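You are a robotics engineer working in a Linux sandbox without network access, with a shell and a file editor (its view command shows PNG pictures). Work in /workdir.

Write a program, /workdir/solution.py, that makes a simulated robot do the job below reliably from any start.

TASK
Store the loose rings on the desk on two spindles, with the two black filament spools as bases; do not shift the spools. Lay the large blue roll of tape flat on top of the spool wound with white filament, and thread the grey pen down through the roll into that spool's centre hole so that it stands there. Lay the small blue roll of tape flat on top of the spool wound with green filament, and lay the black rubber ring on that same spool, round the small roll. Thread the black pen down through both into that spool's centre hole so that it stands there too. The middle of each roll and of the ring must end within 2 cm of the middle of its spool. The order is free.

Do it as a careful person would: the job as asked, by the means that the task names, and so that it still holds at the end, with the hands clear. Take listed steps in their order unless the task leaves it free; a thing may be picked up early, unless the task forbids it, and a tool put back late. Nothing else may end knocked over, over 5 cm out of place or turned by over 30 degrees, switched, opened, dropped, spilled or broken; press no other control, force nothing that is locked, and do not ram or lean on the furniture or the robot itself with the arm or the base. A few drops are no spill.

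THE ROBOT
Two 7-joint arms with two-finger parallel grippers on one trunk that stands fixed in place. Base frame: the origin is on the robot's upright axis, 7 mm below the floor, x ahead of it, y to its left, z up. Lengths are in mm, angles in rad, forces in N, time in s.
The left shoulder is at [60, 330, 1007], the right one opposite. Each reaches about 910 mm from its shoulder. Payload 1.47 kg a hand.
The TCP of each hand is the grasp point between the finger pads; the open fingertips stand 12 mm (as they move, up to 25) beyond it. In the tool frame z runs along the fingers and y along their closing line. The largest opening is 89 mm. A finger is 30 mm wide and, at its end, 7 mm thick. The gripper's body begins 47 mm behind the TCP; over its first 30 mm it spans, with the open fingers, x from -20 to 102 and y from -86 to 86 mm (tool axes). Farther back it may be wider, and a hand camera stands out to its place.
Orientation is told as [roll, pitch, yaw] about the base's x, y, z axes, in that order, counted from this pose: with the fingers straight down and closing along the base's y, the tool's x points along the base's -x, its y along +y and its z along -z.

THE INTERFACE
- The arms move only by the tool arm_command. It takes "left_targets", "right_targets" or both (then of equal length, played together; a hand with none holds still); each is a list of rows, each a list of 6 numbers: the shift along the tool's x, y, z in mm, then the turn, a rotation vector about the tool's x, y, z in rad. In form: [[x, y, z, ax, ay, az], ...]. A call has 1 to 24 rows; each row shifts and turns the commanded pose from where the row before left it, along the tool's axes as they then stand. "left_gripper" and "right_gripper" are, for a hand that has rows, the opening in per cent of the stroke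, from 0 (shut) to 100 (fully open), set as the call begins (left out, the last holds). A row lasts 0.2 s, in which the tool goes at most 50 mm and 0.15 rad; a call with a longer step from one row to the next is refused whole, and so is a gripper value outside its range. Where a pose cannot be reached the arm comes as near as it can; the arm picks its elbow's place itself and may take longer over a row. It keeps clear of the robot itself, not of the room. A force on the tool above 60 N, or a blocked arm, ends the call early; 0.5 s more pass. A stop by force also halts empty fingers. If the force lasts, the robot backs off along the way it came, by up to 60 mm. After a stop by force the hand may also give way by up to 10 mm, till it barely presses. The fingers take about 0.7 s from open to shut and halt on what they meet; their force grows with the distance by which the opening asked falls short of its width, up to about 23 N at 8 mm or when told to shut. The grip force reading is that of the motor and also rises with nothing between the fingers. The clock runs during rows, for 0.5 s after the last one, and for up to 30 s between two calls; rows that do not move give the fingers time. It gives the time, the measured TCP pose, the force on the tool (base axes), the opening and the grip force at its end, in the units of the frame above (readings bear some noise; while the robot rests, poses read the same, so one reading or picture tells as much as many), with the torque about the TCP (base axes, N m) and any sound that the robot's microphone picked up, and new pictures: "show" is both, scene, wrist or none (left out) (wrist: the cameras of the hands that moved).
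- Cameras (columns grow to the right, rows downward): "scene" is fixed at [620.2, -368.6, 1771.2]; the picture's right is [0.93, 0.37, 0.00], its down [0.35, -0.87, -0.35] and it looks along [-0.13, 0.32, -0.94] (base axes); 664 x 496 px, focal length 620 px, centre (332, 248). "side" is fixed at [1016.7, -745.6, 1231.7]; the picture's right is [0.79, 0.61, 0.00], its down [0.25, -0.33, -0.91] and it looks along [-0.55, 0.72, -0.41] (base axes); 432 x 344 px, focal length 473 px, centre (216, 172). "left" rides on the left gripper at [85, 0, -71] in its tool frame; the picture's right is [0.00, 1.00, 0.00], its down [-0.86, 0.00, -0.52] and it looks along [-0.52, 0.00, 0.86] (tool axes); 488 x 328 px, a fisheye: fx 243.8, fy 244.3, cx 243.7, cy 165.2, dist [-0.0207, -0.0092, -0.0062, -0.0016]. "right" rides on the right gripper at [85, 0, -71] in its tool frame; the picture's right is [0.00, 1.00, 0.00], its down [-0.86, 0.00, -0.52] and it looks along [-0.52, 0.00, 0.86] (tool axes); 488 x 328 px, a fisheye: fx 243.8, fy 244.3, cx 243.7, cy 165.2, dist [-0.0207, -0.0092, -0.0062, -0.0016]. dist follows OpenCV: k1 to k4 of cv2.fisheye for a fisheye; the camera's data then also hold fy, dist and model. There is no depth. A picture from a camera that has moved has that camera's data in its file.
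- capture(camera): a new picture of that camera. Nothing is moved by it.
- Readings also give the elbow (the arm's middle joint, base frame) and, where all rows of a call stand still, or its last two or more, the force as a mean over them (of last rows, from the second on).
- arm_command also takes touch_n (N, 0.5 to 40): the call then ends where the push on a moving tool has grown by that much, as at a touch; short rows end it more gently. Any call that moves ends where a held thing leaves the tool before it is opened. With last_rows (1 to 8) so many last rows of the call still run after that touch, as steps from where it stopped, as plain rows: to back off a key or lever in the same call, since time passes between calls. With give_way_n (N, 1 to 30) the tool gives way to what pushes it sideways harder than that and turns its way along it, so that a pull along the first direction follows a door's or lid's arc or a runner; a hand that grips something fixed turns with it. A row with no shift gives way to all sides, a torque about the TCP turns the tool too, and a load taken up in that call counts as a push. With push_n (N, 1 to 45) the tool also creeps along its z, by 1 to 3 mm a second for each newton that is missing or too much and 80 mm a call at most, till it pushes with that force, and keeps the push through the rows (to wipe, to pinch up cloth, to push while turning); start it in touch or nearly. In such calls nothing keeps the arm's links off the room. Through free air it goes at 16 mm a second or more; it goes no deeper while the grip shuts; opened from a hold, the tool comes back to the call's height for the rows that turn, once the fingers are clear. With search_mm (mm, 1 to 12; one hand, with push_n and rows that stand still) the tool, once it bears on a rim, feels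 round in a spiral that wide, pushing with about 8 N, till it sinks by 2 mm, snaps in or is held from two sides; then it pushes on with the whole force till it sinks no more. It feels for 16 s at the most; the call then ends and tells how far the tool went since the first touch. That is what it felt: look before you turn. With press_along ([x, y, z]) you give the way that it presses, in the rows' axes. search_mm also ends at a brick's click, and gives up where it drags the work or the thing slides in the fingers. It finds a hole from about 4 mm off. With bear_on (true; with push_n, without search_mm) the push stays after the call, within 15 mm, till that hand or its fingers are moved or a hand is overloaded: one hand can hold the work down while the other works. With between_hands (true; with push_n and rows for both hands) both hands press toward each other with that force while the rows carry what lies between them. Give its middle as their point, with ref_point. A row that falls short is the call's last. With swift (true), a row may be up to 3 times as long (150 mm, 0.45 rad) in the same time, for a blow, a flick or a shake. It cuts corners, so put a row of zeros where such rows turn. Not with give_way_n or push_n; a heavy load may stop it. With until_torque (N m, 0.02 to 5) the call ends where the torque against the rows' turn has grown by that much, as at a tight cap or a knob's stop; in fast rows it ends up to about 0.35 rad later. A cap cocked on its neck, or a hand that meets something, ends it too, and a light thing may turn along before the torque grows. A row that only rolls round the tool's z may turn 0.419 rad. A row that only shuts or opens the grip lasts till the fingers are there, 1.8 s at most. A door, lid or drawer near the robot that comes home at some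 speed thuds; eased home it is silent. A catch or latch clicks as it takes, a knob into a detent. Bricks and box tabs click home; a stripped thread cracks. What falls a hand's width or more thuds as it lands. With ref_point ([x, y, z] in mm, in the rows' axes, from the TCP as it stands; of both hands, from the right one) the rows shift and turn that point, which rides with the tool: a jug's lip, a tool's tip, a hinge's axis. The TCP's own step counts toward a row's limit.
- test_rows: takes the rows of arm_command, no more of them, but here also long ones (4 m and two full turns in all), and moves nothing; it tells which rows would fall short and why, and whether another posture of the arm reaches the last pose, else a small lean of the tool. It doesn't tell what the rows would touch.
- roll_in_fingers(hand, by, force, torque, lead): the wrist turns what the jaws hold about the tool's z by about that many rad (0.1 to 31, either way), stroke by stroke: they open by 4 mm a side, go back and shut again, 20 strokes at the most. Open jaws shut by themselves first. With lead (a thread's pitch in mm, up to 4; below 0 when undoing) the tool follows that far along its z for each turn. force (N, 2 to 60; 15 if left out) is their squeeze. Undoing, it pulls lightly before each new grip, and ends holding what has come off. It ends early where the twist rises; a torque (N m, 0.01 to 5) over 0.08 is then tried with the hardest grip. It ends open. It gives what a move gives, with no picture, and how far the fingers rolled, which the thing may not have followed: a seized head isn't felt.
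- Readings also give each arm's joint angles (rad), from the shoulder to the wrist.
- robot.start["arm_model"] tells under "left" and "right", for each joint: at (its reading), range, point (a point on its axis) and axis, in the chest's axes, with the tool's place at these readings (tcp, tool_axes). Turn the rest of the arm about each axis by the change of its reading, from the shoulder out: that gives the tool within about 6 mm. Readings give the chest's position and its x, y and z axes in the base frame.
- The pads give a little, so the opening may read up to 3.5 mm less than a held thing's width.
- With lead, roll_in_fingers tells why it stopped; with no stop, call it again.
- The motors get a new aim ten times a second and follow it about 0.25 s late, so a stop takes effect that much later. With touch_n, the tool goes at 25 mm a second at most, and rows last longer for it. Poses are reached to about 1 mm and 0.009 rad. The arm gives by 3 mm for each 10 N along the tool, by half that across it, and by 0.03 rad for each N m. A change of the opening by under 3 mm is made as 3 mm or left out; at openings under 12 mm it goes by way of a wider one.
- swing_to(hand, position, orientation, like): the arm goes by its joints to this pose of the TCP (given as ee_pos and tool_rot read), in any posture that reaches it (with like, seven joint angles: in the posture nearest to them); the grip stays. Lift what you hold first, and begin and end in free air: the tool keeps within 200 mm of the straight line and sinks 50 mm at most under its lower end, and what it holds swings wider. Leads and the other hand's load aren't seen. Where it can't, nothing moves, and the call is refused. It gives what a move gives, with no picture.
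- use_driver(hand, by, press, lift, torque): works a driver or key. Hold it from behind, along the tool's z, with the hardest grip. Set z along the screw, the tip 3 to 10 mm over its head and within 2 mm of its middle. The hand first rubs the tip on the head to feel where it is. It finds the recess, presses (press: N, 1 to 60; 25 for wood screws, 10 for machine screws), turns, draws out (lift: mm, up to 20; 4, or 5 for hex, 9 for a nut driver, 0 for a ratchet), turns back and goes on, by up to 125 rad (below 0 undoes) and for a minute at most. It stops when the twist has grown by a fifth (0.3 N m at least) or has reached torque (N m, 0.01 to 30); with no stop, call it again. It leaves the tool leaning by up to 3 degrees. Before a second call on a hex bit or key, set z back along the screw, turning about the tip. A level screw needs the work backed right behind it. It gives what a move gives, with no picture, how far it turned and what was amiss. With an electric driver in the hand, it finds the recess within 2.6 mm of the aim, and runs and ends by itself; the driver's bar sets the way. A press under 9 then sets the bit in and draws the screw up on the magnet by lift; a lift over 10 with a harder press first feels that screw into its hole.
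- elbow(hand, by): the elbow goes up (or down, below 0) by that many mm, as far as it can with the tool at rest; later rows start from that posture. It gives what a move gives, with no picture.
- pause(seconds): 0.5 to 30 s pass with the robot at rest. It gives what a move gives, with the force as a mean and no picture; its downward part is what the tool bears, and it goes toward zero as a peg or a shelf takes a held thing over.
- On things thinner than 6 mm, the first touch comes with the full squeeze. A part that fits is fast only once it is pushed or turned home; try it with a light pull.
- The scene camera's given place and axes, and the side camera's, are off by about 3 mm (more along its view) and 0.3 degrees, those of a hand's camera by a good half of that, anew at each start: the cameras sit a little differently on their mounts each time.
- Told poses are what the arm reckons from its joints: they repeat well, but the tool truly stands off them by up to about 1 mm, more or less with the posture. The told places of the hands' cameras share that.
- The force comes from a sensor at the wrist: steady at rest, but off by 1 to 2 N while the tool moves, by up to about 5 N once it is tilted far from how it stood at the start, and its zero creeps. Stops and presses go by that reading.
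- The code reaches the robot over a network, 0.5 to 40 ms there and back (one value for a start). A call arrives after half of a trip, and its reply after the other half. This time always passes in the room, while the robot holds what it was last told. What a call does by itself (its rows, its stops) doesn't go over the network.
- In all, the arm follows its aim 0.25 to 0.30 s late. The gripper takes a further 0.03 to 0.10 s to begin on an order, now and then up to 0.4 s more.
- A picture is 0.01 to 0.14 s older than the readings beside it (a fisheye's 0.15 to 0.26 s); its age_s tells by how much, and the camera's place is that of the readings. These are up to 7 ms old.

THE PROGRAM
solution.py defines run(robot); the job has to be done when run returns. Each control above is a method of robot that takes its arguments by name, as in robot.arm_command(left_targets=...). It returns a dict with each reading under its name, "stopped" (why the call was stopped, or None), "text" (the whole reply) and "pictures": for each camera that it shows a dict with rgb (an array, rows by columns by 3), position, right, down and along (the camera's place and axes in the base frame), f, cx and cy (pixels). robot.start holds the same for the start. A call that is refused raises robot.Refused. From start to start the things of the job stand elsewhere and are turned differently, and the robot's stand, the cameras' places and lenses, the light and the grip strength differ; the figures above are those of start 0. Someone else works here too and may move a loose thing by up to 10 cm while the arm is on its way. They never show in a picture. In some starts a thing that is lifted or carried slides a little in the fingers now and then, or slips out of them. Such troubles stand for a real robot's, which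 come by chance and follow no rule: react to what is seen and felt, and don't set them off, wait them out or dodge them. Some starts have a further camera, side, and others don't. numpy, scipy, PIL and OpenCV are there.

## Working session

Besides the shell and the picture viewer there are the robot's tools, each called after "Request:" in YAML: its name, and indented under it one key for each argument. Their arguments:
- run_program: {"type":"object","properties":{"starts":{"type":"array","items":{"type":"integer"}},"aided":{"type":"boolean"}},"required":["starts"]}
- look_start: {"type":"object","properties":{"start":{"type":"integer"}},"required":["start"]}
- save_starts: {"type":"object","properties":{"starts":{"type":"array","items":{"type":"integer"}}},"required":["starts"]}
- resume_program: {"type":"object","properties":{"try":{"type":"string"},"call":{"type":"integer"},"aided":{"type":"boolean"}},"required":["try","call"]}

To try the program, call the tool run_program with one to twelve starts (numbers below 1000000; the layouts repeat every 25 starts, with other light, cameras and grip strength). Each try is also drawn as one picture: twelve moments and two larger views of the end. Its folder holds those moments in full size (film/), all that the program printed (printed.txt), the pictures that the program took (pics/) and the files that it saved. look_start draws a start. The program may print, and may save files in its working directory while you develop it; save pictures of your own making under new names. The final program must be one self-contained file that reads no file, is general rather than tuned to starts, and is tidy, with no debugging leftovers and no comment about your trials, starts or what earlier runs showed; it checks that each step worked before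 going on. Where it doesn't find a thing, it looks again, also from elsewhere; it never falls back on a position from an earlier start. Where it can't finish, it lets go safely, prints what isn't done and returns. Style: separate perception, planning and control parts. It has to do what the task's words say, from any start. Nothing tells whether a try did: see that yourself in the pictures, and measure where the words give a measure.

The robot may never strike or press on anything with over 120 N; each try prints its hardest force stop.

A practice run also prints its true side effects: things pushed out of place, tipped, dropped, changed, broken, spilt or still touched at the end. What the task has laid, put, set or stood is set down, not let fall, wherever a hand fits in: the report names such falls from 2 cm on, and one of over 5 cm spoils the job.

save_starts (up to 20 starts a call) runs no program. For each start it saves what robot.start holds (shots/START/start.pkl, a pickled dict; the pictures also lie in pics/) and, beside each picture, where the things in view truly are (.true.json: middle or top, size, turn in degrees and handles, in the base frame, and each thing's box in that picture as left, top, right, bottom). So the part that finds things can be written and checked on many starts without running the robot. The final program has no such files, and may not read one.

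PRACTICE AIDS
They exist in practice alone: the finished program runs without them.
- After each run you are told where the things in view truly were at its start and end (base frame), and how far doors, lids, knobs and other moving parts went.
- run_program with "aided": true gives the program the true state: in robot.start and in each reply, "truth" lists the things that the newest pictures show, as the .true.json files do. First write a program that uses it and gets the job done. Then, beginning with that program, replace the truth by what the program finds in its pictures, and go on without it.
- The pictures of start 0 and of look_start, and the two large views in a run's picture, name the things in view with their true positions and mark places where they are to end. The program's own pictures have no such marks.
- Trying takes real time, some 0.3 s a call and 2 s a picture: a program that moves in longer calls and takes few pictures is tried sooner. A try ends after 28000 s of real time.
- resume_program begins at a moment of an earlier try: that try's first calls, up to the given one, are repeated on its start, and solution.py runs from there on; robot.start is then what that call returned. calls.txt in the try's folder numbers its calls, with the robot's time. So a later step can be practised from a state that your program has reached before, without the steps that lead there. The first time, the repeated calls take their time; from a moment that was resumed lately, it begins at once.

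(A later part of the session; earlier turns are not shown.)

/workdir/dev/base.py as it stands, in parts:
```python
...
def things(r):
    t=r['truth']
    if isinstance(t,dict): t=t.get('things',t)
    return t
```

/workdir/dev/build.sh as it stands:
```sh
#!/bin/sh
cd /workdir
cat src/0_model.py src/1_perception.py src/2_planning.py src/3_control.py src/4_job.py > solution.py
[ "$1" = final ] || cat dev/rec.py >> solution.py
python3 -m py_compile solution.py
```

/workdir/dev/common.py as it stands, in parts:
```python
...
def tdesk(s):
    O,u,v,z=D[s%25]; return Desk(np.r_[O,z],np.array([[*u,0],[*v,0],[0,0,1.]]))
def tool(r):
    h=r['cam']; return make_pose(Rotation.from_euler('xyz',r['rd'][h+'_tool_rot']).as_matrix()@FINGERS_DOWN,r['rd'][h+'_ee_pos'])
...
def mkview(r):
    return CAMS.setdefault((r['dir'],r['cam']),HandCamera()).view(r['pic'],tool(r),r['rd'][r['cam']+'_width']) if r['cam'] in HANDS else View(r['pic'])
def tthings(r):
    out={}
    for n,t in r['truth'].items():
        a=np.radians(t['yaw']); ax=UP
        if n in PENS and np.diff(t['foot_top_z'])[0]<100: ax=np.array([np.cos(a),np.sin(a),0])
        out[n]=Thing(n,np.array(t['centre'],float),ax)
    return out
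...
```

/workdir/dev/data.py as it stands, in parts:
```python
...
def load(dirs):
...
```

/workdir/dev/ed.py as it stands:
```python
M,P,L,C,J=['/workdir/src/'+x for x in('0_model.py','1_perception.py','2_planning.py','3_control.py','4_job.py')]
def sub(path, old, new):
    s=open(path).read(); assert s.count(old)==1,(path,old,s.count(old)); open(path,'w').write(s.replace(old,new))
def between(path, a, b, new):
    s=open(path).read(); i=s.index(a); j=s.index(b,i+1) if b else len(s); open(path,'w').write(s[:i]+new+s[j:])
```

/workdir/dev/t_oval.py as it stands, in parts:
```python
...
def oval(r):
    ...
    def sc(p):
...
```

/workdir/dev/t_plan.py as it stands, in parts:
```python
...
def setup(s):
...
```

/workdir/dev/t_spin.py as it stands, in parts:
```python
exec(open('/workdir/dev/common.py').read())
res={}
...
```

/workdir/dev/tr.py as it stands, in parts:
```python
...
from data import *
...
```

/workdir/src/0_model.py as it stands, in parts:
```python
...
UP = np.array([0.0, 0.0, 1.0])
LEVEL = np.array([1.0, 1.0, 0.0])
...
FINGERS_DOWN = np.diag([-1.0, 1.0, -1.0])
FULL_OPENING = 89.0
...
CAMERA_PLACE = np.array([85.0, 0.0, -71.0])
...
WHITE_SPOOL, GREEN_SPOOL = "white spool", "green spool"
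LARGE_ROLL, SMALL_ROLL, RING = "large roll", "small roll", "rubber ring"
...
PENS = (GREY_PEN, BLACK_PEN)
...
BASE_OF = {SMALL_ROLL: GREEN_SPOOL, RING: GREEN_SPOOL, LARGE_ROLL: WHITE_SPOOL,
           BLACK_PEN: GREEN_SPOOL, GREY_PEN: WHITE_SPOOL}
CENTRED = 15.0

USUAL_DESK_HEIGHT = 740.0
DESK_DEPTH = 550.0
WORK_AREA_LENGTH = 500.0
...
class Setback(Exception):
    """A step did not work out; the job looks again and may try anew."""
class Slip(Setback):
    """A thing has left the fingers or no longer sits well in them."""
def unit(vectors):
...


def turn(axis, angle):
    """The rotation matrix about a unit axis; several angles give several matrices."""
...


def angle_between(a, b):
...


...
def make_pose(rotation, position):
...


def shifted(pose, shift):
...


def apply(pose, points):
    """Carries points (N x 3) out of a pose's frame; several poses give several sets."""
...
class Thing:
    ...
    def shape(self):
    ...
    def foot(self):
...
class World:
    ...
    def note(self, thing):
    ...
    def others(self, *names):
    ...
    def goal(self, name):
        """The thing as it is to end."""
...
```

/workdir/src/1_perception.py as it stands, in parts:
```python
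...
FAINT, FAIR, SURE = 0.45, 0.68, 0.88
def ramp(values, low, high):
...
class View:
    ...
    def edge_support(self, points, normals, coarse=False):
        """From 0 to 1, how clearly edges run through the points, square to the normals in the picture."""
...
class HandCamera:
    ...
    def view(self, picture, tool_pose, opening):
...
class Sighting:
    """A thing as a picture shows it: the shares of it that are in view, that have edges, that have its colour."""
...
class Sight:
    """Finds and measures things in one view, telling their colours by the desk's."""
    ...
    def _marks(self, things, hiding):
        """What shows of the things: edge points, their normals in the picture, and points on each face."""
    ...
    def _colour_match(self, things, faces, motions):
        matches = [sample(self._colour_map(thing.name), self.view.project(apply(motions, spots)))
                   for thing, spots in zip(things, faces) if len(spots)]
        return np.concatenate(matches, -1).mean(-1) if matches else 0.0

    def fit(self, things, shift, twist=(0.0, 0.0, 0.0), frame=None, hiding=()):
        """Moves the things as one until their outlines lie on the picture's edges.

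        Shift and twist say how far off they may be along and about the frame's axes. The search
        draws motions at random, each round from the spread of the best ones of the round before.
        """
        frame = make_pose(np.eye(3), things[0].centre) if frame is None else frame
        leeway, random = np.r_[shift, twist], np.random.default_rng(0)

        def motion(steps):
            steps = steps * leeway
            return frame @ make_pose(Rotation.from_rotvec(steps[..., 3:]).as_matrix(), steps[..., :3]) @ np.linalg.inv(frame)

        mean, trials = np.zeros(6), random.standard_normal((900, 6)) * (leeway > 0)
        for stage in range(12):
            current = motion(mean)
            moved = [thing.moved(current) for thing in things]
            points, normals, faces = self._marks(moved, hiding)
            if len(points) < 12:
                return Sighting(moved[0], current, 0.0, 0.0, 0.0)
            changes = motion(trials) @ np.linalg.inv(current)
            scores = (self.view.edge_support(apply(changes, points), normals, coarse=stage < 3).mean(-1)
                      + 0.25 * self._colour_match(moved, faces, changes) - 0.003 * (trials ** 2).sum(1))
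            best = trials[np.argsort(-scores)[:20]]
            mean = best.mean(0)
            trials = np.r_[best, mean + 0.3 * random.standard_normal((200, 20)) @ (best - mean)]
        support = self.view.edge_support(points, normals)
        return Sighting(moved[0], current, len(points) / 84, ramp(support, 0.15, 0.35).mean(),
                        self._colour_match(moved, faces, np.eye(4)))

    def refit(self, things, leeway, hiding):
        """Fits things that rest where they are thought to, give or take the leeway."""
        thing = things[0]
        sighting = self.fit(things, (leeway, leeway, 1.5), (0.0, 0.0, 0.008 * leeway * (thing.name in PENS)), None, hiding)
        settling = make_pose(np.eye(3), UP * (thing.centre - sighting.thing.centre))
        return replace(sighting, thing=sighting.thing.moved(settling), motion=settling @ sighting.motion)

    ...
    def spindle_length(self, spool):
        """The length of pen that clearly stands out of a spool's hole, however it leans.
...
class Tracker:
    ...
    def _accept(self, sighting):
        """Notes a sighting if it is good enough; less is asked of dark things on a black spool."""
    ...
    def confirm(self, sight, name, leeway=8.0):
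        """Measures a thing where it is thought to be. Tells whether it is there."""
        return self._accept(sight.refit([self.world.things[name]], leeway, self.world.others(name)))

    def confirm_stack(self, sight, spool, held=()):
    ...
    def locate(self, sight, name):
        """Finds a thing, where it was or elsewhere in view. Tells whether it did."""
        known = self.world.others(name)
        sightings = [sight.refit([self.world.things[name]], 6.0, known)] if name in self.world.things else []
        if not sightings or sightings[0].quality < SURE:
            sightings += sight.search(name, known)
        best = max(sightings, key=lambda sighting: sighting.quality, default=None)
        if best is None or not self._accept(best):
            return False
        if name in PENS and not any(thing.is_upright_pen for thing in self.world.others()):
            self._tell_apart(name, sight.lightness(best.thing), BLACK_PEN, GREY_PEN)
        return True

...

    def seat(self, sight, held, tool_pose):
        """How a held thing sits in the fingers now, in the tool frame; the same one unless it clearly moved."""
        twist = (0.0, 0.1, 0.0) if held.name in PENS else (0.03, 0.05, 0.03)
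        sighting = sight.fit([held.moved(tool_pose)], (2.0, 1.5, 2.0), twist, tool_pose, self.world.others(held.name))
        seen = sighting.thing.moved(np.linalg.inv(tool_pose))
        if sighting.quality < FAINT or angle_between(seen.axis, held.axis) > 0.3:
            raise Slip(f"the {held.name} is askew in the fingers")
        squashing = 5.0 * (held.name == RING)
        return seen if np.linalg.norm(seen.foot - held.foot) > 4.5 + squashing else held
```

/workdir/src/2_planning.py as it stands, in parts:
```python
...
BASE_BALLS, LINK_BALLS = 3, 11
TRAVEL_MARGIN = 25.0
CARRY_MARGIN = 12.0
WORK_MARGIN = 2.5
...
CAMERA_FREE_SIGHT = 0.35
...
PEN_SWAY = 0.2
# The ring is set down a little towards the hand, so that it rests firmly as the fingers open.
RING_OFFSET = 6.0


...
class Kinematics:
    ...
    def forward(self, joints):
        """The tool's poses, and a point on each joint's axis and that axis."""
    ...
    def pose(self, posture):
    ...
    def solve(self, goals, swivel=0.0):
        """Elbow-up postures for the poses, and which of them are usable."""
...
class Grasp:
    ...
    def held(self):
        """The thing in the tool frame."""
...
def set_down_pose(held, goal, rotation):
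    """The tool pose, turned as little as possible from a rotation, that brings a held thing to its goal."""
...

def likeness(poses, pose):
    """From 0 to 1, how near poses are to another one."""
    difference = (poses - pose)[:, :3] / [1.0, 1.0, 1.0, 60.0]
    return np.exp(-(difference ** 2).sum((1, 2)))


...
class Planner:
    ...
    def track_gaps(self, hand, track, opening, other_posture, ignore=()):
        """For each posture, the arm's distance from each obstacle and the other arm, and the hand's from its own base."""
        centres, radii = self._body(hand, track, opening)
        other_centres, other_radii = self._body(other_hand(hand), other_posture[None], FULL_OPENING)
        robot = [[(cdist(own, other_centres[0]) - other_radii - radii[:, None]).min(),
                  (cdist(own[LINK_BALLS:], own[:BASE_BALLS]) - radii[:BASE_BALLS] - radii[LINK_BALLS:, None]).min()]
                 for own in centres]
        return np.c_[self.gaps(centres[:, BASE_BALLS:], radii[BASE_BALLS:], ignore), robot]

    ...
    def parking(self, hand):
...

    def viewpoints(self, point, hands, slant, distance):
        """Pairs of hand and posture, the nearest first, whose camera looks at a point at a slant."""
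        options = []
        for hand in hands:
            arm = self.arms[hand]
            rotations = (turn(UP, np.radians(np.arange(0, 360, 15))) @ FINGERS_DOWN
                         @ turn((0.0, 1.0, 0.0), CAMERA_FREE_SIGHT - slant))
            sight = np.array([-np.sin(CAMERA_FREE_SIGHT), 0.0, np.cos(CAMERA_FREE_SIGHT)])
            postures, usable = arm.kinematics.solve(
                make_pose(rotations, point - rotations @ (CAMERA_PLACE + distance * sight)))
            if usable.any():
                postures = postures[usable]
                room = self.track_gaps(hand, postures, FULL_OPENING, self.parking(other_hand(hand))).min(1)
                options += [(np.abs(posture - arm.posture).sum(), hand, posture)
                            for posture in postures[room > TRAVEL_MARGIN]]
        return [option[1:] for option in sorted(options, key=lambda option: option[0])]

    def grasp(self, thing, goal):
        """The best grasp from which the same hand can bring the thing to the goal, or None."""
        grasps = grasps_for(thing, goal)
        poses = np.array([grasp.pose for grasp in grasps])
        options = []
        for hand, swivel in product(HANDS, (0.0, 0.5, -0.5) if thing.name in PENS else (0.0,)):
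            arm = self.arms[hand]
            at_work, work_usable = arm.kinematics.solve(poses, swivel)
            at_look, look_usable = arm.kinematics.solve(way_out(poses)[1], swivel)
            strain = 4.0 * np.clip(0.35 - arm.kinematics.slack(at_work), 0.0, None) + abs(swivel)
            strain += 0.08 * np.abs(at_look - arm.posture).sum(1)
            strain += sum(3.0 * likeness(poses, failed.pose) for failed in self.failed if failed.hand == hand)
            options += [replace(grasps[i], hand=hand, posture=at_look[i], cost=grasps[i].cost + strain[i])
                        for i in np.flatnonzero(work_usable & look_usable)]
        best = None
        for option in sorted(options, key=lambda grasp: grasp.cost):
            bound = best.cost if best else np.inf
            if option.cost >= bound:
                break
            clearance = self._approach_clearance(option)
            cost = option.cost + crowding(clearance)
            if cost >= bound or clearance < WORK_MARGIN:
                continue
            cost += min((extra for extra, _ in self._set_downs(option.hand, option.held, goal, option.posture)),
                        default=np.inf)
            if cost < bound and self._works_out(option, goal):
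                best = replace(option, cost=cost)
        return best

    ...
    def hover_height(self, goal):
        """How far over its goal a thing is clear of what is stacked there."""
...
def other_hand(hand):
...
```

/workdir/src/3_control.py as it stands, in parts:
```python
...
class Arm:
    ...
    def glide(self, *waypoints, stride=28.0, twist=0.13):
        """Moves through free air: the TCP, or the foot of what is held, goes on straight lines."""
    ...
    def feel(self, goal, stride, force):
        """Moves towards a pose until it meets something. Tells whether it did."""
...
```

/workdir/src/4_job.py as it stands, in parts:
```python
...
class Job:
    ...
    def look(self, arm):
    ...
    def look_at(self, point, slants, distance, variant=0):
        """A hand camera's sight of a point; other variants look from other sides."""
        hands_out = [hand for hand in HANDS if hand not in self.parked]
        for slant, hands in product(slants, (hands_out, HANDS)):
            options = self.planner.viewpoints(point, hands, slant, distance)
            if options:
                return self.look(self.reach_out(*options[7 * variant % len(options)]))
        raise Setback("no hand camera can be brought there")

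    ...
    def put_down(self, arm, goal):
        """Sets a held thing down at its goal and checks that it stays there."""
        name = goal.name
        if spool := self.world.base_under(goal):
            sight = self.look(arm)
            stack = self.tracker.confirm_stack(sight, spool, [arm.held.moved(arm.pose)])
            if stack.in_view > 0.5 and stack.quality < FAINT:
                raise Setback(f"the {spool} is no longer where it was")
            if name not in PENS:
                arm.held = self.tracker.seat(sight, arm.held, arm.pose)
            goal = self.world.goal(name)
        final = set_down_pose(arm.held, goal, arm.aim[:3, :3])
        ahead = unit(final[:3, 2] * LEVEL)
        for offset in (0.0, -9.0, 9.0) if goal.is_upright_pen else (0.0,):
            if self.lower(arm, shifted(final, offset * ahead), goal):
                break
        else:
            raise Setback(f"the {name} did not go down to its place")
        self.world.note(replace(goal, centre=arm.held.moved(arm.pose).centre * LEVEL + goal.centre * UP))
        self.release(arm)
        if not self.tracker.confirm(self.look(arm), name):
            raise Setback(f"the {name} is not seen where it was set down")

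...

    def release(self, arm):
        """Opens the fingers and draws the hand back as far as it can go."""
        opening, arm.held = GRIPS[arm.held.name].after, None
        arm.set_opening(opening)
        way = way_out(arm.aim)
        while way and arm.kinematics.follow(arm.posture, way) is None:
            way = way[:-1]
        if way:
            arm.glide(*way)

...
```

```bash
cd /workdir && cat > /tmp/q.py <<'E'
__name__='x'
exec(open('/workdir/dev/t_oval.py').read())
for d in sorted(glob.glob('runs/01[678]_*')):
    k=0
    for r in load([d]):
        if r['cam']!='scene' and r['rd'][r['cam']+'_finger_force']>2 and 19.5<r['rd'][r['cam']+'_width']<25 and np.linalg.norm(r['truth'][RING]['centre']-tool(r)[:3,3])<70 and k<1+(r['s']==8): print(d[5:],r['i'],oval(r),r['truth'][RING]['tilt']); k+=1
for r in pickle.load(open('/workdir/dev/set1.pkl','rb')):
    if r['tag']=='lifted:rubber ring': print(r['s'],oval(r))
E
OMP_NUM_THREADS=1 python /tmp/q.py
```

```text
016_start0 51 c(x,y) [ 0.5 -2.6]  dR(x,y) [-0.4 -3.5] tube -0.6 score 0.62 w 22.1 f 10 1
016_start2 52 c(x,y) [ 0.3 -4.5]  dR(x,y) [-0.8 -5.3] tube -1.0 score 0.58 w 21.8 f 15 2
017_start1 51 c(x,y) [ 0.5 -1.8]  dR(x,y) [-0.3 -1.8] tube -0.6 score 0.56 w 22.7 f 14 0
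017_start11 52 c(x,y) [-1.9 -8.2]  dR(x,y) [ -3.  -10.6] tube 1.9 score 0.55 w 19.6 f 6 12
017_start13 51 c(x,y) [-0.6 -0.7]  dR(x,y) [ 0.2 -1.9] tube -0.6 score 0.65 w 21.6 f 13 0
017_start4 53 c(x,y) [ 1.3 -6.6]  dR(x,y) [-0.9 -5.8] tube -1.1 score 0.44 w 22.4 f 14 1
017_start5 52 c(x,y) [-1.6 -5.9]  dR(x,y) [ 1.  -5.3] tube -1.0 score 0.56 w 21.5 f 12 1
018_start1 76 c(x,y) [ 0.2 -1.2]  dR(x,y) [ 0.5 -2.1] tube -0.5 score 0.66 w 22.1 f 28 0
018_start3 55 c(x,y) [ 0.2 -5.1]  dR(x,y) [-0.7 -4.8] tube -1.0 score 0.62 w 21.1 f 24 0
018_start4 92 c(x,y) [ 0.9 -3.6]  dR(x,y) [-0.7 -2.2] tube -0.7 score 0.67 w 22.1 f 26 0
018_start6 53 c(x,y) [ 2.1 -2.6]  dR(x,y) [-1.8 -2.4] tube -0.7 score 0.70 w 22.4 f 21 0
018_start7 64 c(x,y) [ 2.9 -3.3]  dR(x,y) [-1.8 -2.9] tube -0.8 score 0.67 w 21.7 f 28 0
018_start8 53 c(x,y) [ 1.7 -6.9]  dR(x,y) [-1.5 -7.7] tube -0.9 score 0.69 w 21.6 f 28 0
018_start8 57 c(x,y) [ 2.5 -5.6]  dR(x,y) [-4.3 -6.2] tube -0.6 score 0.61 w 21.6 f 27 3
0 c(x,y) [-1.9 -4. ]  dR(x,y) [-0.1 -4.2] tube -0.6 score 0.61 w 21.6 f 23
4 c(x,y) [-0.3 -3.1]  dR(x,y) [-0.1 -2.5] tube -0.8 score 0.66 w 21.1 f 26
1 c(x,y) [ 0.8 -2.4]  dR(x,y) [-0.1 -2.8] tube -0.8 score 0.55 w 22.4 f 28
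11 c(x,y) [ 0.7 -2. ]  dR(x,y) [ 0.3 -2.5] tube -0.8 score 0.58 w 19.2 f 28
12 c(x,y) [-0.6 -5.5]  dR(x,y) [ 0.4 -6.7] tube -0.6 score 0.62 w 21.1 f 28
13 c(x,y) [-1.3 -0.9]  dR(x,y) [ 1.9 -2.6] tube -0.6 score 0.70 w 22.1 f 26
2 c(x,y) [ 4.8 -6.9]  dR(x,y) [-1.3 -6.8] tube -0.9 score 0.67 w 20.5 f 28
3 c(x,y) [ 0.4 -5.3]  dR(x,y) [-0.9 -5. ] tube -1.0 score 0.63 w 21.1 f 24
5 c(x,y) [-1. -6.]  dR(x,y) [-0.2 -6.9] tube -0.9 score 0.68 w 21.2 f 28
7 c(x,y) [ 0.9 -2.1]  dR(x,y) [-0.5 -3.5] tube -0.7 score 0.73 w 21.3 f 28
```

```bash
cd /workdir && cat > /tmp/e.py <<'E'
exec(open('/workdir/dev/ed.py').read())
between(P,"    def fit(self, things, shift,","    def refit(",'''    def fit(self, things, shift, twist=(0.0, 0.0, 0.0), frame=None, hiding=(), squash=0.0):
        """Moves the things as one until their outlines lie on the picture's edges.

        Shift and twist say how far off they may be along and about the frame's axes, squash by what
        share they may be shortened along its y. The search draws motions at random, each round
        from the spread of the best ones of the round before.
        """
        frame = make_pose(np.eye(3), things[0].centre) if frame is None else frame
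        leeway, random = np.r_[shift, twist, squash / 2], np.random.default_rng(0)

        def motion(steps, rigid=False):
            steps = steps * leeway
            local = make_pose(Rotation.from_rotvec(steps[..., 3:6]).as_matrix(), steps[..., :3])
            if not rigid:
                local[..., 1, :] *= 1.0 - squash - steps[..., 6:]
            return frame @ local @ np.linalg.inv(frame)

        mean, trials = np.zeros(7), random.standard_normal((900, 7)) * (leeway > 0)
        for stage in range(12):
            current = motion(mean, rigid=True)
            moved = [thing.moved(current) for thing in things]
            points, normals, faces = self._marks(moved, hiding)
            if len(points) < 12:
                return Sighting(moved[0], current, 0.0, 0.0, 0.0)
            changes = motion(trials) @ np.linalg.inv(current)
            support = self.view.edge_support(apply(changes, points), normals, coarse=stage < 3)
            colour = self._colour_match(moved, faces, changes)
            best = trials[np.argsort(0.003 * (trials ** 2).sum(1) - support.mean(1) - 0.25 * colour)[:20]]
            mean = best.mean(0)
            trials = np.r_[[mean], best, mean + 0.3 * random.standard_normal((200, 20)) @ (best - mean)]
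        return Sighting(moved[0], current, len(points) / 84, ramp(support[0], 0.15, 0.35).mean(), colour[0])

''')
sub(P,"if matches else 0.0","if matches else np.zeros(len(motions))")
between(P,"    def seat(self",None,'''    def seat(self, sight, held, tool_pose):
        """How a held thing sits in the fingers now, in the tool frame; the same one unless it clearly moved."""
        twist = (0.0, 0.1, 0.0) if held.name in PENS else (0.03, 0.05, 0.03)
        sighting = sight.fit([held.moved(tool_pose)], (2.0, 1.5, 2.0), twist, tool_pose, self.world.others(held.name),
                             RING_SQUASH * (held.name == RING))
        seen = sighting.thing.moved(np.linalg.inv(tool_pose))
        swing = angle_between(seen.axis, held.axis)
        if sighting.quality < FAINT or swing > 0.3:
            raise Slip(f"the {held.name} is askew in the fingers")
        return seen if max(np.linalg.norm(seen.foot - held.foot), swing * held.shape.outer) > 4.5 else held
''')
sub(M,"CENTRED = 15.0\n","CENTRED = 15.0\n# The share by which a grip shortens the rubber ring along the closing line.\nRING_SQUASH = 0.08\n")
E
python /tmp/e.py; cat > dev/t_seat.py <<'E'
exec(open('/workdir/dev/common.py').read())
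for d in sys.argv[1:]:
    out=[]
    for r in load([d]):
        if r['cam']!='scene' and r['rd'][r['cam']+'_finger_force']>2 and 19.5<r['rd'][r['cam']+'_width']<25 and np.linalg.norm(r['truth'][RING]['centre']-tool(r)[:3,3])<70:
            T=tthings(r); dk=tdesk(r['s']); dk.corner[2]=T[GREEN_SPOOL].foot[2]; S=Sight(mkview(r),dk)
            s=S.fit([T[RING]],(2,1.5,2),(.03,.05,.03),tool(r),[],RING_SQUASH); e=s.thing.centre-T[RING].centre
            out.append('%s t%.0f/%.0f e%.2f'%(str(e.round().astype(int).tolist()).replace(' ',''),np.degrees(s.thing.tilt),r['truth'][RING]['tilt'],s.edges))
        elif r['cam']!='scene' and r['i']<60: mkview(r)
    print(d[5:],' | '.join(out))
E
OMP_NUM_THREADS=1 python dev/t_seat.py runs/01[678]_*
```

```text
016_start0 [1,-1,-1] t1/1 e0.93
016_start2 [0,1,-1] t2/2 e0.83
017_start1 [0,0,0] t1/0 e0.77
017_start11 [-1,-1,0] t2/12 e0.84
017_start13 [0,0,1] t0/0 e0.92
017_start3 
017_start4 [-1,-1,0] t2/1 e0.82
017_start5 [-1,1,0] t0/1 e0.92
018_start1 [0,0,0] t1/0 e1.00 | [0,-1,0] t1/0 e0.97
018_start3 [-1,0,-1] t2/0 e0.97 | [-1,1,-1] t1/0 e0.82
018_start4 [-1,-1,-1] t1/0 e0.98 | [-1,0,0] t2/1 e0.86
018_start6 [0,-1,-1] t1/0 e0.99 | [-1,-1,0] t1/0 e0.83
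018_start7 [0,1,0] t1/0 e0.97 | [-1,1,1] t1/0 e0.93
018_start8 [1,0,-1] t1/0 e0.98 | [0,0,0] t3/3 e0.98 | [1,0,-1] t1/0 e1.00 | [1,-1,-1] t1/0 e0.89 | [1,1,0] t1/1 e0.91 | [2,1,-1] t6/7 e0.82 | [1,-1,-1] t1/0 e0.97 | [-1,-1,1] t1/0 e0.87 | [0,-1,-1] t1/0 e0.99 | [0,-1,0] t0/0 e0.87 | [1,0,-1] t1/0 e1.00 | [0,-1,0] t0/0 e0.93 | [0,0,-1] t1/0 e1.00 | [0,-1,0] t1/0 e1.00 | [0,1,-1] t2/0 e0.95 | [0,1,-1] t1/0 e0.93 | [-1,1,-2] t2/0 e0.91 | [0,0,-2] t2/1 e0.94
```

```bash
cd /workdir && grep -n -i 'refus\|swing' runs/018_start8/calls.txt | tail -n 16; python dev/tr.py runs/018_start8 380 480 | grep -n 'SETBACK\|grasp' | cut -c1-200; cat > /tmp/q.py <<'E'
import pickle,numpy as np
L=pickle.load(open('runs/018_start8/log.pkl','rb'))
for i,(n,tag,k,r) in enumerate(L):
    if n=='swing_to' and i>388: print(i,tag[:50],k['hand'],np.round(k['like'],2),np.round(r[k['hand']+'_joint angles'],2),np.round(k['position']))
E
python /tmp/q.py
```

```text
393:393 565.6 s swing_to
394:394 566.7 s swing_to
395:395 569.0 s swing_to
397:397 571.1 s swing_to
400:400 574.3 s swing_to
401:401 577.3 s swing_to
404:404 581.8 s swing_to
405:405 587.4 s swing_to
435:435 630.8 s swing_to
465:465 673.3 s swing_to
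467:467 675.7 s swing_to
470:470 679.2 s swing_to
471:471 681.4 s swing_to
474:474 685.3 s swing_to
477:477 689.0 s swing_to
478:478 690.2 s swing_to
10:392  grasp [black pen[415,-166,750]ax[-0.94,-0.35,0] black pen[590,-338,816]] -> G(left cost1.8 lean38 o28 [372,-183,776])
11:394  pick_up [G(left cost1.8 lean38 o28 [372,-183,776]) black pen[590,-338,816]] -> SETBACK the left arm cannot swing there: it found no way there; nothing moved
12:394 store [black pen] -> SETBACK the left arm cannot swing there: it found no way there; nothing moved
23:403  grasp [black pen[415,-166,750]ax[-0.94,-0.35,0] black pen[590,-338,816]] -> G(left cost2.9 lean30 o28 [456,-151,776])
40:434  grasp [grey pen[307,-92,752]ax[-0.39,-0.92,0] grey pen[595,-46,818]] -> G(left cost1.2 lean45 o28 [326,-48,777])
393 swing<swing<travel<reach_out<pick_up<store<run left [ 0.97  0.54  0.04  1.52 -0.38  1.18  2.15] [ 0.97  0.54  0.03  1.53 -0.38  1.18  2.15] [ 441. -129.  896.]
394 swing<swing<swing<travel<reach_out<pick_up<store left [ 1.15  0.55  0.01  1.58 -0.56  1.17  2.11] [ 1.16  0.55  0.01  1.57 -0.55  1.18  2.1 ] [ 384. -165.  884.]
395 swing<travel<park<survey<run<run<run<<module> left [-0.   -0.73  0.    2.34  0.    1.53  2.1 ] [-0.03 -0.73  0.02  2.34  0.02  1.53  2.09] [ 325.  330. 1077.]
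397 swing<travel<reach_out<look_at<inspect<survey_agai left [0.47 0.29 0.   1.64 0.21 1.05 2.21] [0.46 0.3  0.01 1.64 0.21 1.05 2.22] [576.  26. 994.]
400 swing<travel<park<reach_out<look_at<inspect<survey left [-0.   -0.73  0.    2.34  0.    1.53  2.21] [-0.03 -0.74  0.02  2.35  0.02  1.53  2.19] [ 325.  330. 1077.]
401 swing<travel<reach_out<look_at<inspect<survey_agai right [ 0.18  0.48  0.    1.3  -0.19  1.52 -0.84] [ 0.16  0.48  0.02  1.3  -0.2   1.52 -0.84] [ 628. -274.  994.]
404 swing<travel<park<reach_out<pick_up<store<run right [-0.7  -0.73  0.    2.34  0.    1.53 -0.84] [-0.69 -0.73 -0.01  2.34 -0.01  1.53 -0.84] [ 263. -501. 1077.]
405 swing<travel<reach_out<pick_up<store<run<run left [ 0.65  0.98  0.    0.84  0.44  1.62 -2.18] [ 0.62  0.97  0.08  0.85  0.37  1.6  -2.16] [ 496. -137.  884.]
435 swing<travel<reach_out<pick_up<store<run<run left [ 0.53  0.03  0.    2.44  1.08  0.92 -2.24] [ 0.64  0.03 -0.11  2.43  1.08  0.92 -2.24] [350.   8. 872.]
465 swing<travel<park<survey<run<run<run<<module> left [-0.   -0.73  0.    2.34  0.    1.53 -1.43] [ 0.02 -0.73 -0.02  2.34 -0.01  1.53 -1.41] [ 325.  330. 1077.]
467 swing<travel<reach_out<look_at<inspect<survey_agai left [ 0.81  0.49  0.    1.33 -0.25  1.27 -1.74] [ 0.78  0.49  0.04  1.32 -0.27  1.28 -1.74] [531. -84. 996.]
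470 swing<travel<park<reach_out<look_at<inspect<survey left [-0.   -0.73  0.    2.34  0.    1.53 -1.74] [ 0.02 -0.73 -0.02  2.34 -0.    1.53 -1.73] [ 325.  330. 1077.]
471 swing<travel<reach_out<look_at<inspect<survey_agai right [ 0.18  0.48  0.    1.29 -0.19  1.53 -0.84] [ 0.18  0.49  0.    1.29 -0.19  1.53 -0.84] [ 628. -274.  996.]
474 swing<travel<reach_out<look_at<inspect<survey_agai right [-0.21  0.5   0.    1.27  0.19  1.54  0.82] [-0.18  0.5  -0.04  1.27  0.2   1.55  0.81] [ 628. -404.  996.]
477 swing<travel<park<run<run<run<<module><_run_code<_ right [-0.44 -0.36 -0.01  2.02  0.06  1.53  0.81] [-0.43 -0.36 -0.02  2.02  0.06  1.53  0.82] [ 387. -473. 1097.]
478 swing<travel<park<run<run<run<<module><_run_code<_ right [-0.7  -0.73  0.    2.34  0.    1.53  0.81] [-0.69 -0.73 -0.    2.34 -0.    1.53  0.81] [ 263. -501. 1077.]
```

```bash
cd /workdir && cat dev/t_plan.py dev/fake.py | head -60
```

```text
# planning alone, from the true layouts
import sys,time,json,pickle; sys.path[:0]=['/workdir','/workdir/dev']
from solution import *
from data import name_truth
D=pickle.load(open('/workdir/dev/desk.pkl','rb'))
class R: pass
def setup(s):
    r=R(); r.start=pickle.load(open(f'/workdir/shots/{s}/start.pkl','rb'))
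    T=name_truth(json.load(open(f'/workdir/shots/{s}/pics/000_scene.true.json'))['things'],{})
    O,u,v,z=D[s]; w=World(Desk(np.r_[O,z],np.array([[*u,0],[*v,0],[0,0,1.]])))
    for n,t in T.items():
        a=np.radians(t['yaw']); w.note(Thing(n,np.r_[t['centre'][:2],z+(4.6 if n in PENS else SHAPES[n].length/2)],np.array([np.cos(a),np.sin(a),0]) if n in PENS else UP))
    w.note(Thing(TOY,w.desk.to_base([267,98,27]),UP)); arms={h:Arm(r,h) for h in HANDS}; P=Planner(w,arms,np.array(r.start['pictures']['scene']['position']))
    for h in HANDS: arms[h].posture=P.parking(h)
    return w,arms,P
if __name__=='__main__':
  for s in map(int,sys.argv[1:]):
    w,arms,P=setup(s); o=[]
    o.append(np.round(list(P.parking_headings.values()),1))
    for n in BASE_OF:
        if n not in w.things: continue
        t=time.time(); goal=w.goal(n); g=P.grasp(w.things[n],goal); x=''
        if not g:
            rl=P.relay(w.things[n],goal); x='RELAY'
            if not rl: o.append('NONE'); continue
            g=P.grasp(rl[1],goal)
        k=arms[g.hand].kinematics; q=k.follow(g.posture,[way_out(g.pose)[0],g.pose])[-1]
        o.append(f'{x}{g.hand[0]} c{g.cost:.1f} l{np.degrees(np.arcsin(g.pose[2,0])):.0f} o{g.opening:.0f} w{len(P.carry(g.hand,q,g.held,goal))} {time.time()-t:.0f}s'); w.note(goal); arms[g.hand].posture=g.posture
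    print(s,*o,sep=' | ',flush=True)
# kinematic stand-in for the robot, to check planning offline
import sys,pickle,json,os,numpy as np
sys.path.insert(0,'/workdir'); sys.path.insert(0,'/workdir/dev')
import solution as S
from scipy.spatial.transform import Rotation
class Fake:
    class Refused(Exception): pass
    def __init__(s,n):
        s.start=pickle.load(open(f'/workdir/shots/{n}/start.pkl','rb'))
        s.start['truth']=json.load(open(f'/workdir/shots/{n}/pics/000_scene.true.json'))['things']
        s.st=dict(s.start); s.k={h:S.Kinematics(s.start['arm_model'][h],np.array(s.start['chest position'])) for h in S.HANDS}
    def put(s,h,q):
        T=s.k[h].pose(np.array(q)); s.st.update({h+'_joint angles':list(q),h+'_ee_pos':T[:3,3],h+'_tool_rot':Rotation.from_matrix(T[:3,:3]@S.FINGERS_DOWN).as_euler('xyz')}); return dict(s.st)
    def swing_to(s,hand,like,**k): return s.put(hand,like)
    def capture(s,camera): return s.st
    def arm_command(s,**k):
        h='left' if 'left_targets' in k else 'right'; q=np.array(s.st[h+'_joint angles']); T=s.k[h].pose(q); W=[]
        if h+'_gripper' in k: s.st[h+'_width']=k[h+'_gripper']*.89 or 60
        for r in k[h+'_targets']: T=T@S.make_pose(Rotation.from_rotvec(r[3:]).as_matrix(),r[:3]); W.append(T)
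        return s.put(h,s.k[h].follow(q,W)[-1])
for n in map(int,sys.argv[1:]):
    os.makedirs(f'/tmp/f/start{n}',exist_ok=True); os.chdir(f'/tmp/f/start{n}'); print('==',n); S._run(Fake(n))
```

```bash
cd /workdir && cat > /tmp/e.py <<'E'
exec(open('/workdir/dev/ed.py').read())
# standing pens
sub(P,'''        return self._accept(sight.refit([self.world.things[name]], leeway, self.world.others(name)))
''','''        thing = self.world.things[name]
        if thing.is_upright_pen:
            return sight.spindle_length(self.world.things[BASE_OF[name]]) > 8.0
        return self._accept(sight.refit([thing], leeway, self.world.others(name)))
''')
sub(P,'''        known = self.world.others(name)
        sightings = [sight.refit([self.world.things[name]], 6.0, known)] if name in self.world.things else []
''','''        known, last = self.world.others(name), self.world.things.get(name)
        sightings = [sight.refit([last], 6.0, known)] if last and not last.is_upright_pen else []
''')
# ring entry
sub(L,'''# The ring is set down a little towards the hand, so that it rests firmly as the fingers open.
RING_OFFSET = 6.0
''','''# The ring is set down a little towards the hand, so that it rests firmly as the fingers open.
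RING_OFFSET = 7.0
''')
sub(L,'''def likeness(''','''def descents(held, goal, rotation):
    """Ways to lower a thing, the best first: the pose to come down over, and the one to end at.

    The grip squashes the ring towards the hand, so it passes the small roll farther out.
    """
    final = set_down_pose(held, goal, rotation)
    ahead = unit(final[:3, :3] @ held.foot * LEVEL)
    if held.name == RING:
        return [(shifted(final, (RING_OFFSET + offset) * ahead), final) for offset in (2.0, 7.0, -3.0)]
    return [(shifted(final, offset * ahead),) * 2 for offset in ((0.0, -9.0, 9.0) if goal.is_upright_pen else (0.0, 0.0))]


def likeness(''')
between(L,"    def viewpoints(","    def grasp(self",'''    def viewpoints(self, point, hands, slant, distance):
        """Pairs of hand and posture whose camera looks at a point at a slant.

        The nearest comes first; each further one is as far as can be from those before it.
        """
        sight = np.array([-np.sin(CAMERA_FREE_SIGHT), 0.0, np.cos(CAMERA_FREE_SIGHT)])
        rotations = turn(UP, np.radians(np.arange(0, 360, 15))) @ FINGERS_DOWN @ turn((0.0, 1.0, 0.0), CAMERA_FREE_SIGHT - slant)
        poses = make_pose(rotations, point - rotations @ (CAMERA_PLACE + distance * sight))
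        options = []
        for hand in hands:
            postures, usable = self.arms[hand].kinematics.solve(poses)
            room = self.track_gaps(hand, postures, FULL_OPENING, self.parking(other_hand(hand))).min(1)
            options += [(hand, postures[i], rotations[i] @ sight) for i in np.flatnonzero(usable & (room > TRAVEL_MARGIN))]
        options.sort(key=lambda option: np.abs(option[1] - self.arms[option[0]].posture).sum())
        chosen = options[:1]
        for _ in options[1:8]:
            chosen.append(min(options, key=lambda option: max(option[2] @ earlier[2] for earlier in chosen)))
        return [option[:2] for option in chosen]

''')
sub(J,"options[7 * variant % len(options)]","options[variant % len(options)]")
between(J,"        final = set_down_pose(arm.held, goal, arm.aim[:3, :3])","    def release(",'''        if not any(self.lower(arm, entry, final, goal) for entry, final in descents(arm.held, goal, arm.aim[:3, :3])):
            raise Setback(f"the {name} did not go down to its place")
        self.world.note(replace(goal, centre=arm.held.moved(arm.pose).centre * LEVEL + goal.centre * UP))
        self.release(arm)
        if not self.tracker.confirm(self.look(arm), name):
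            raise Setback(f"the {name} is not seen where it was set down")

    def lower(self, arm, entry, final, goal):
        """Lowers a held thing until it bears. Tells whether that was at its goal; if not, it is raised again."""
        hover = shifted(entry, UP * self.planner.hover_height(goal))
        arm.glide(hover)
        if not arm.feel(shifted(entry, UP * 5.0), 3.0, 3.0):
            if entry is not final:
                arm.glide(shifted(final, UP * 4.0), stride=3.0)
            arm.feel(shifted(final, -UP * 8.0), 1.0, 2.5)
        if arm.pose[2, 3] - final[2, 3] < (22.0 if goal.is_upright_pen else 9.0):
            return True
        arm.glide(hover)
        return False

''')
E
python /tmp/e.py; dev/build.sh; cat > /tmp/q.py <<'E'
import sys; sys.path.insert(0,'/workdir/dev')
from t_plan import *
w,arms,P=setup(8)
q=np.array([[0.97,0.54,0.04,1.52,-0.38,1.18,2.15],[1.15,0.55,0.01,1.58,-0.56,1.17,2.11],[1.33,.56,0,1.62,-0.73,1.16,2.07]])
print(P.track_gaps('left',q,30,P.parking('right'))[:,-2:]); print(arms['left'].kinematics.forward(q)[1][-1].round(), arms['left'].kinematics.pose(q[-1]).round(2))
print(arms['right'].kinematics.forward(P.parking('right')[None])[1][-1].round())
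E
python /tmp/q.py
```

```text
[[196.26916046 448.99002455]
 [120.22075757 439.74602239]
 [ 22.4674742  440.52845231]]
[[  60.  330. 1007.]
 [  60.  330. 1007.]
 [  97.  179. 1255.]
 [ 108.  136. 1227.]
 [ 185. -180. 1095.]
 [ 185. -180. 1095.]
 [ 238. -233.  997.]] [[ 7.3000e-01  3.6000e-01  5.8000e-01  3.2521e+02]
 [ 2.9000e-01 -9.3000e-01  2.1000e-01 -2.0189e+02]
 [ 6.1000e-01  2.0000e-02 -7.9000e-01  8.7906e+02]
 [ 0.0000e+00  0.0000e+00  0.0000e+00  1.0000e+00]]
[[  60. -330. 1007.]
 [  60. -330. 1007.]
 [ -89. -204. 1225.]
 [ -59. -229. 1260.]
 [ 205. -452. 1324.]
 [ 205. -452. 1324.]
 [ 263. -501. 1227.]]
```

```bash
cd /workdir && cat > /tmp/e.py <<'E'
exec(open('/workdir/dev/ed.py').read())
sub(L,"- other_radii - radii[:, None]).min(),","- other_radii - radii[:, None]).min() - ARMS_APART,")
sub(L,"TRAVEL_MARGIN = 25.0\n","ARMS_APART = 20.0\nTRAVEL_MARGIN = 25.0\n")
E
python /tmp/e.py; dev/build.sh; export OMP_NUM_THREADS=1; (python dev/t_plan.py 0 1 2 3 4 5 6 7 > /tmp/p1 & python dev/t_plan.py 8 9 10 11 12 13 14 > /tmp/p2; wait); cat /tmp/p1 /tmp/p2
```

```text
0 | [-0.  -0.5] | r c0.5 l0 o84 w2 0s | r c1.6 l-10 o42 w2 0s | l c0.4 l0 o42 w2 1s | l c1.1 l45 o28 w4 0s | l c1.0 l45 o28 w4 0s
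1 | [-1.3 -0. ] | l c1.3 l-10 o84 w2 0s | l c0.4 l0 o42 w2 1s | l c1.0 l0 o42 w2 0s | RELAYl c6.0 l22 o28 w4 3s | l c1.8 l45 o28 w4 1s
2 | [-0.  -0.7] | r c0.6 l0 o84 w2 1s | r c2.0 l-20 o42 w2 0s | l c0.4 l0 o42 w2 0s | r c1.5 l45 o28 w4 0s | l c0.7 l45 o28 w4 0s
3 | [-0.2 -0.2] | r c0.7 l0 o84 w2 0s | l c2.6 l20 o42 w2 0s | l c0.4 l0 o42 w2 0s | l c1.2 l45 o28 w4 0s | l c0.8 l45 o28 w4 0s
4 | [-0.  -0.2] | r c0.6 l0 o84 w2 1s | l c3.0 l-20 o42 w2 0s | l c0.3 l0 o42 w2 0s | r c1.4 l45 o28 w4 0s | l c0.9 l45 o28 w4 0s
5 | [-0.  -0.5] | r c0.5 l0 o84 w2 0s | r c1.3 l0 o42 w2 0s | l c0.4 l0 o42 w2 1s | r c2.7 l22 o28 w4 0s | l c1.2 l45 o28 w4 0s
6 | [-0.2 -0.1] | r c0.5 l0 o84 w2 0s | l c2.2 l20 o42 w2 0s | l c0.2 l0 o42 w2 0s | l c1.2 l45 o28 w4 0s | r c1.1 l45 o28 w4 0s
7 | [-0.1 -0.4] | r c0.7 l0 o84 w2 1s | r c2.0 l-20 o42 w2 0s | l c0.4 l0 o42 w2 0s | r c1.2 l45 o28 w4 0s | l c0.9 l45 o28 w4 0s
8 | [-0.  -0.7] | r c0.8 l0 o84 w2 0s | r c1.5 l-10 o42 w2 0s | l c0.4 l0 o42 w2 0s | l c2.3 l38 o28 w4 1s | l c1.4 l45 o28 w4 0s
9 | [-0.  -0.4] | r c0.5 l0 o84 w2 0s | r c2.3 l-20 o42 w2 0s | l c0.4 l0 o42 w2 1s | r c1.1 l45 o28 w4 0s | l c0.7 l45 o28 w4 0s
10 | [-0.3 -0.1] | r c0.5 l0 o84 w2 0s | l c3.1 l28 o42 w2 0s | l c0.2 l0 o42 w2 0s | l c1.0 l45 o28 w4 0s | l c0.9 l45 o28 w4 0s
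11 | [-0.  -0.4] | r c0.5 l0 o84 w2 0s | r c3.7 l28 o42 w2 0s | l c0.3 l0 o42 w2 0s | r c1.1 l45 o28 w4 0s | r c0.9 l45 o28 w4 0s
12 | [-0.1 -0.1] | r c1.3 l-10 o84 w2 1s | r c2.3 l-20 o42 w2 0s | l c0.4 l0 o42 w2 0s | l c1.5 l45 o28 w4 0s | l c1.3 l38 o28 w4 0s
13 | [-0.  -0.5] | r c1.2 l10 o84 w2 1s | r c0.6 l0 o42 w2 0s | l c0.4 l0 o42 w2 1s | r c1.0 l45 o28 w4 0s | l c1.3 l45 o28 w2 0s
14 | [-0.  -0.3] | r c0.7 l0 o84 w2 0s | r c3.2 l28 o42 w2 0s | l c0.7 l0 o42 w2 0s | r c1.0 l45 o28 w4 0s | l c1.5 l38 o28 w4 1s
```

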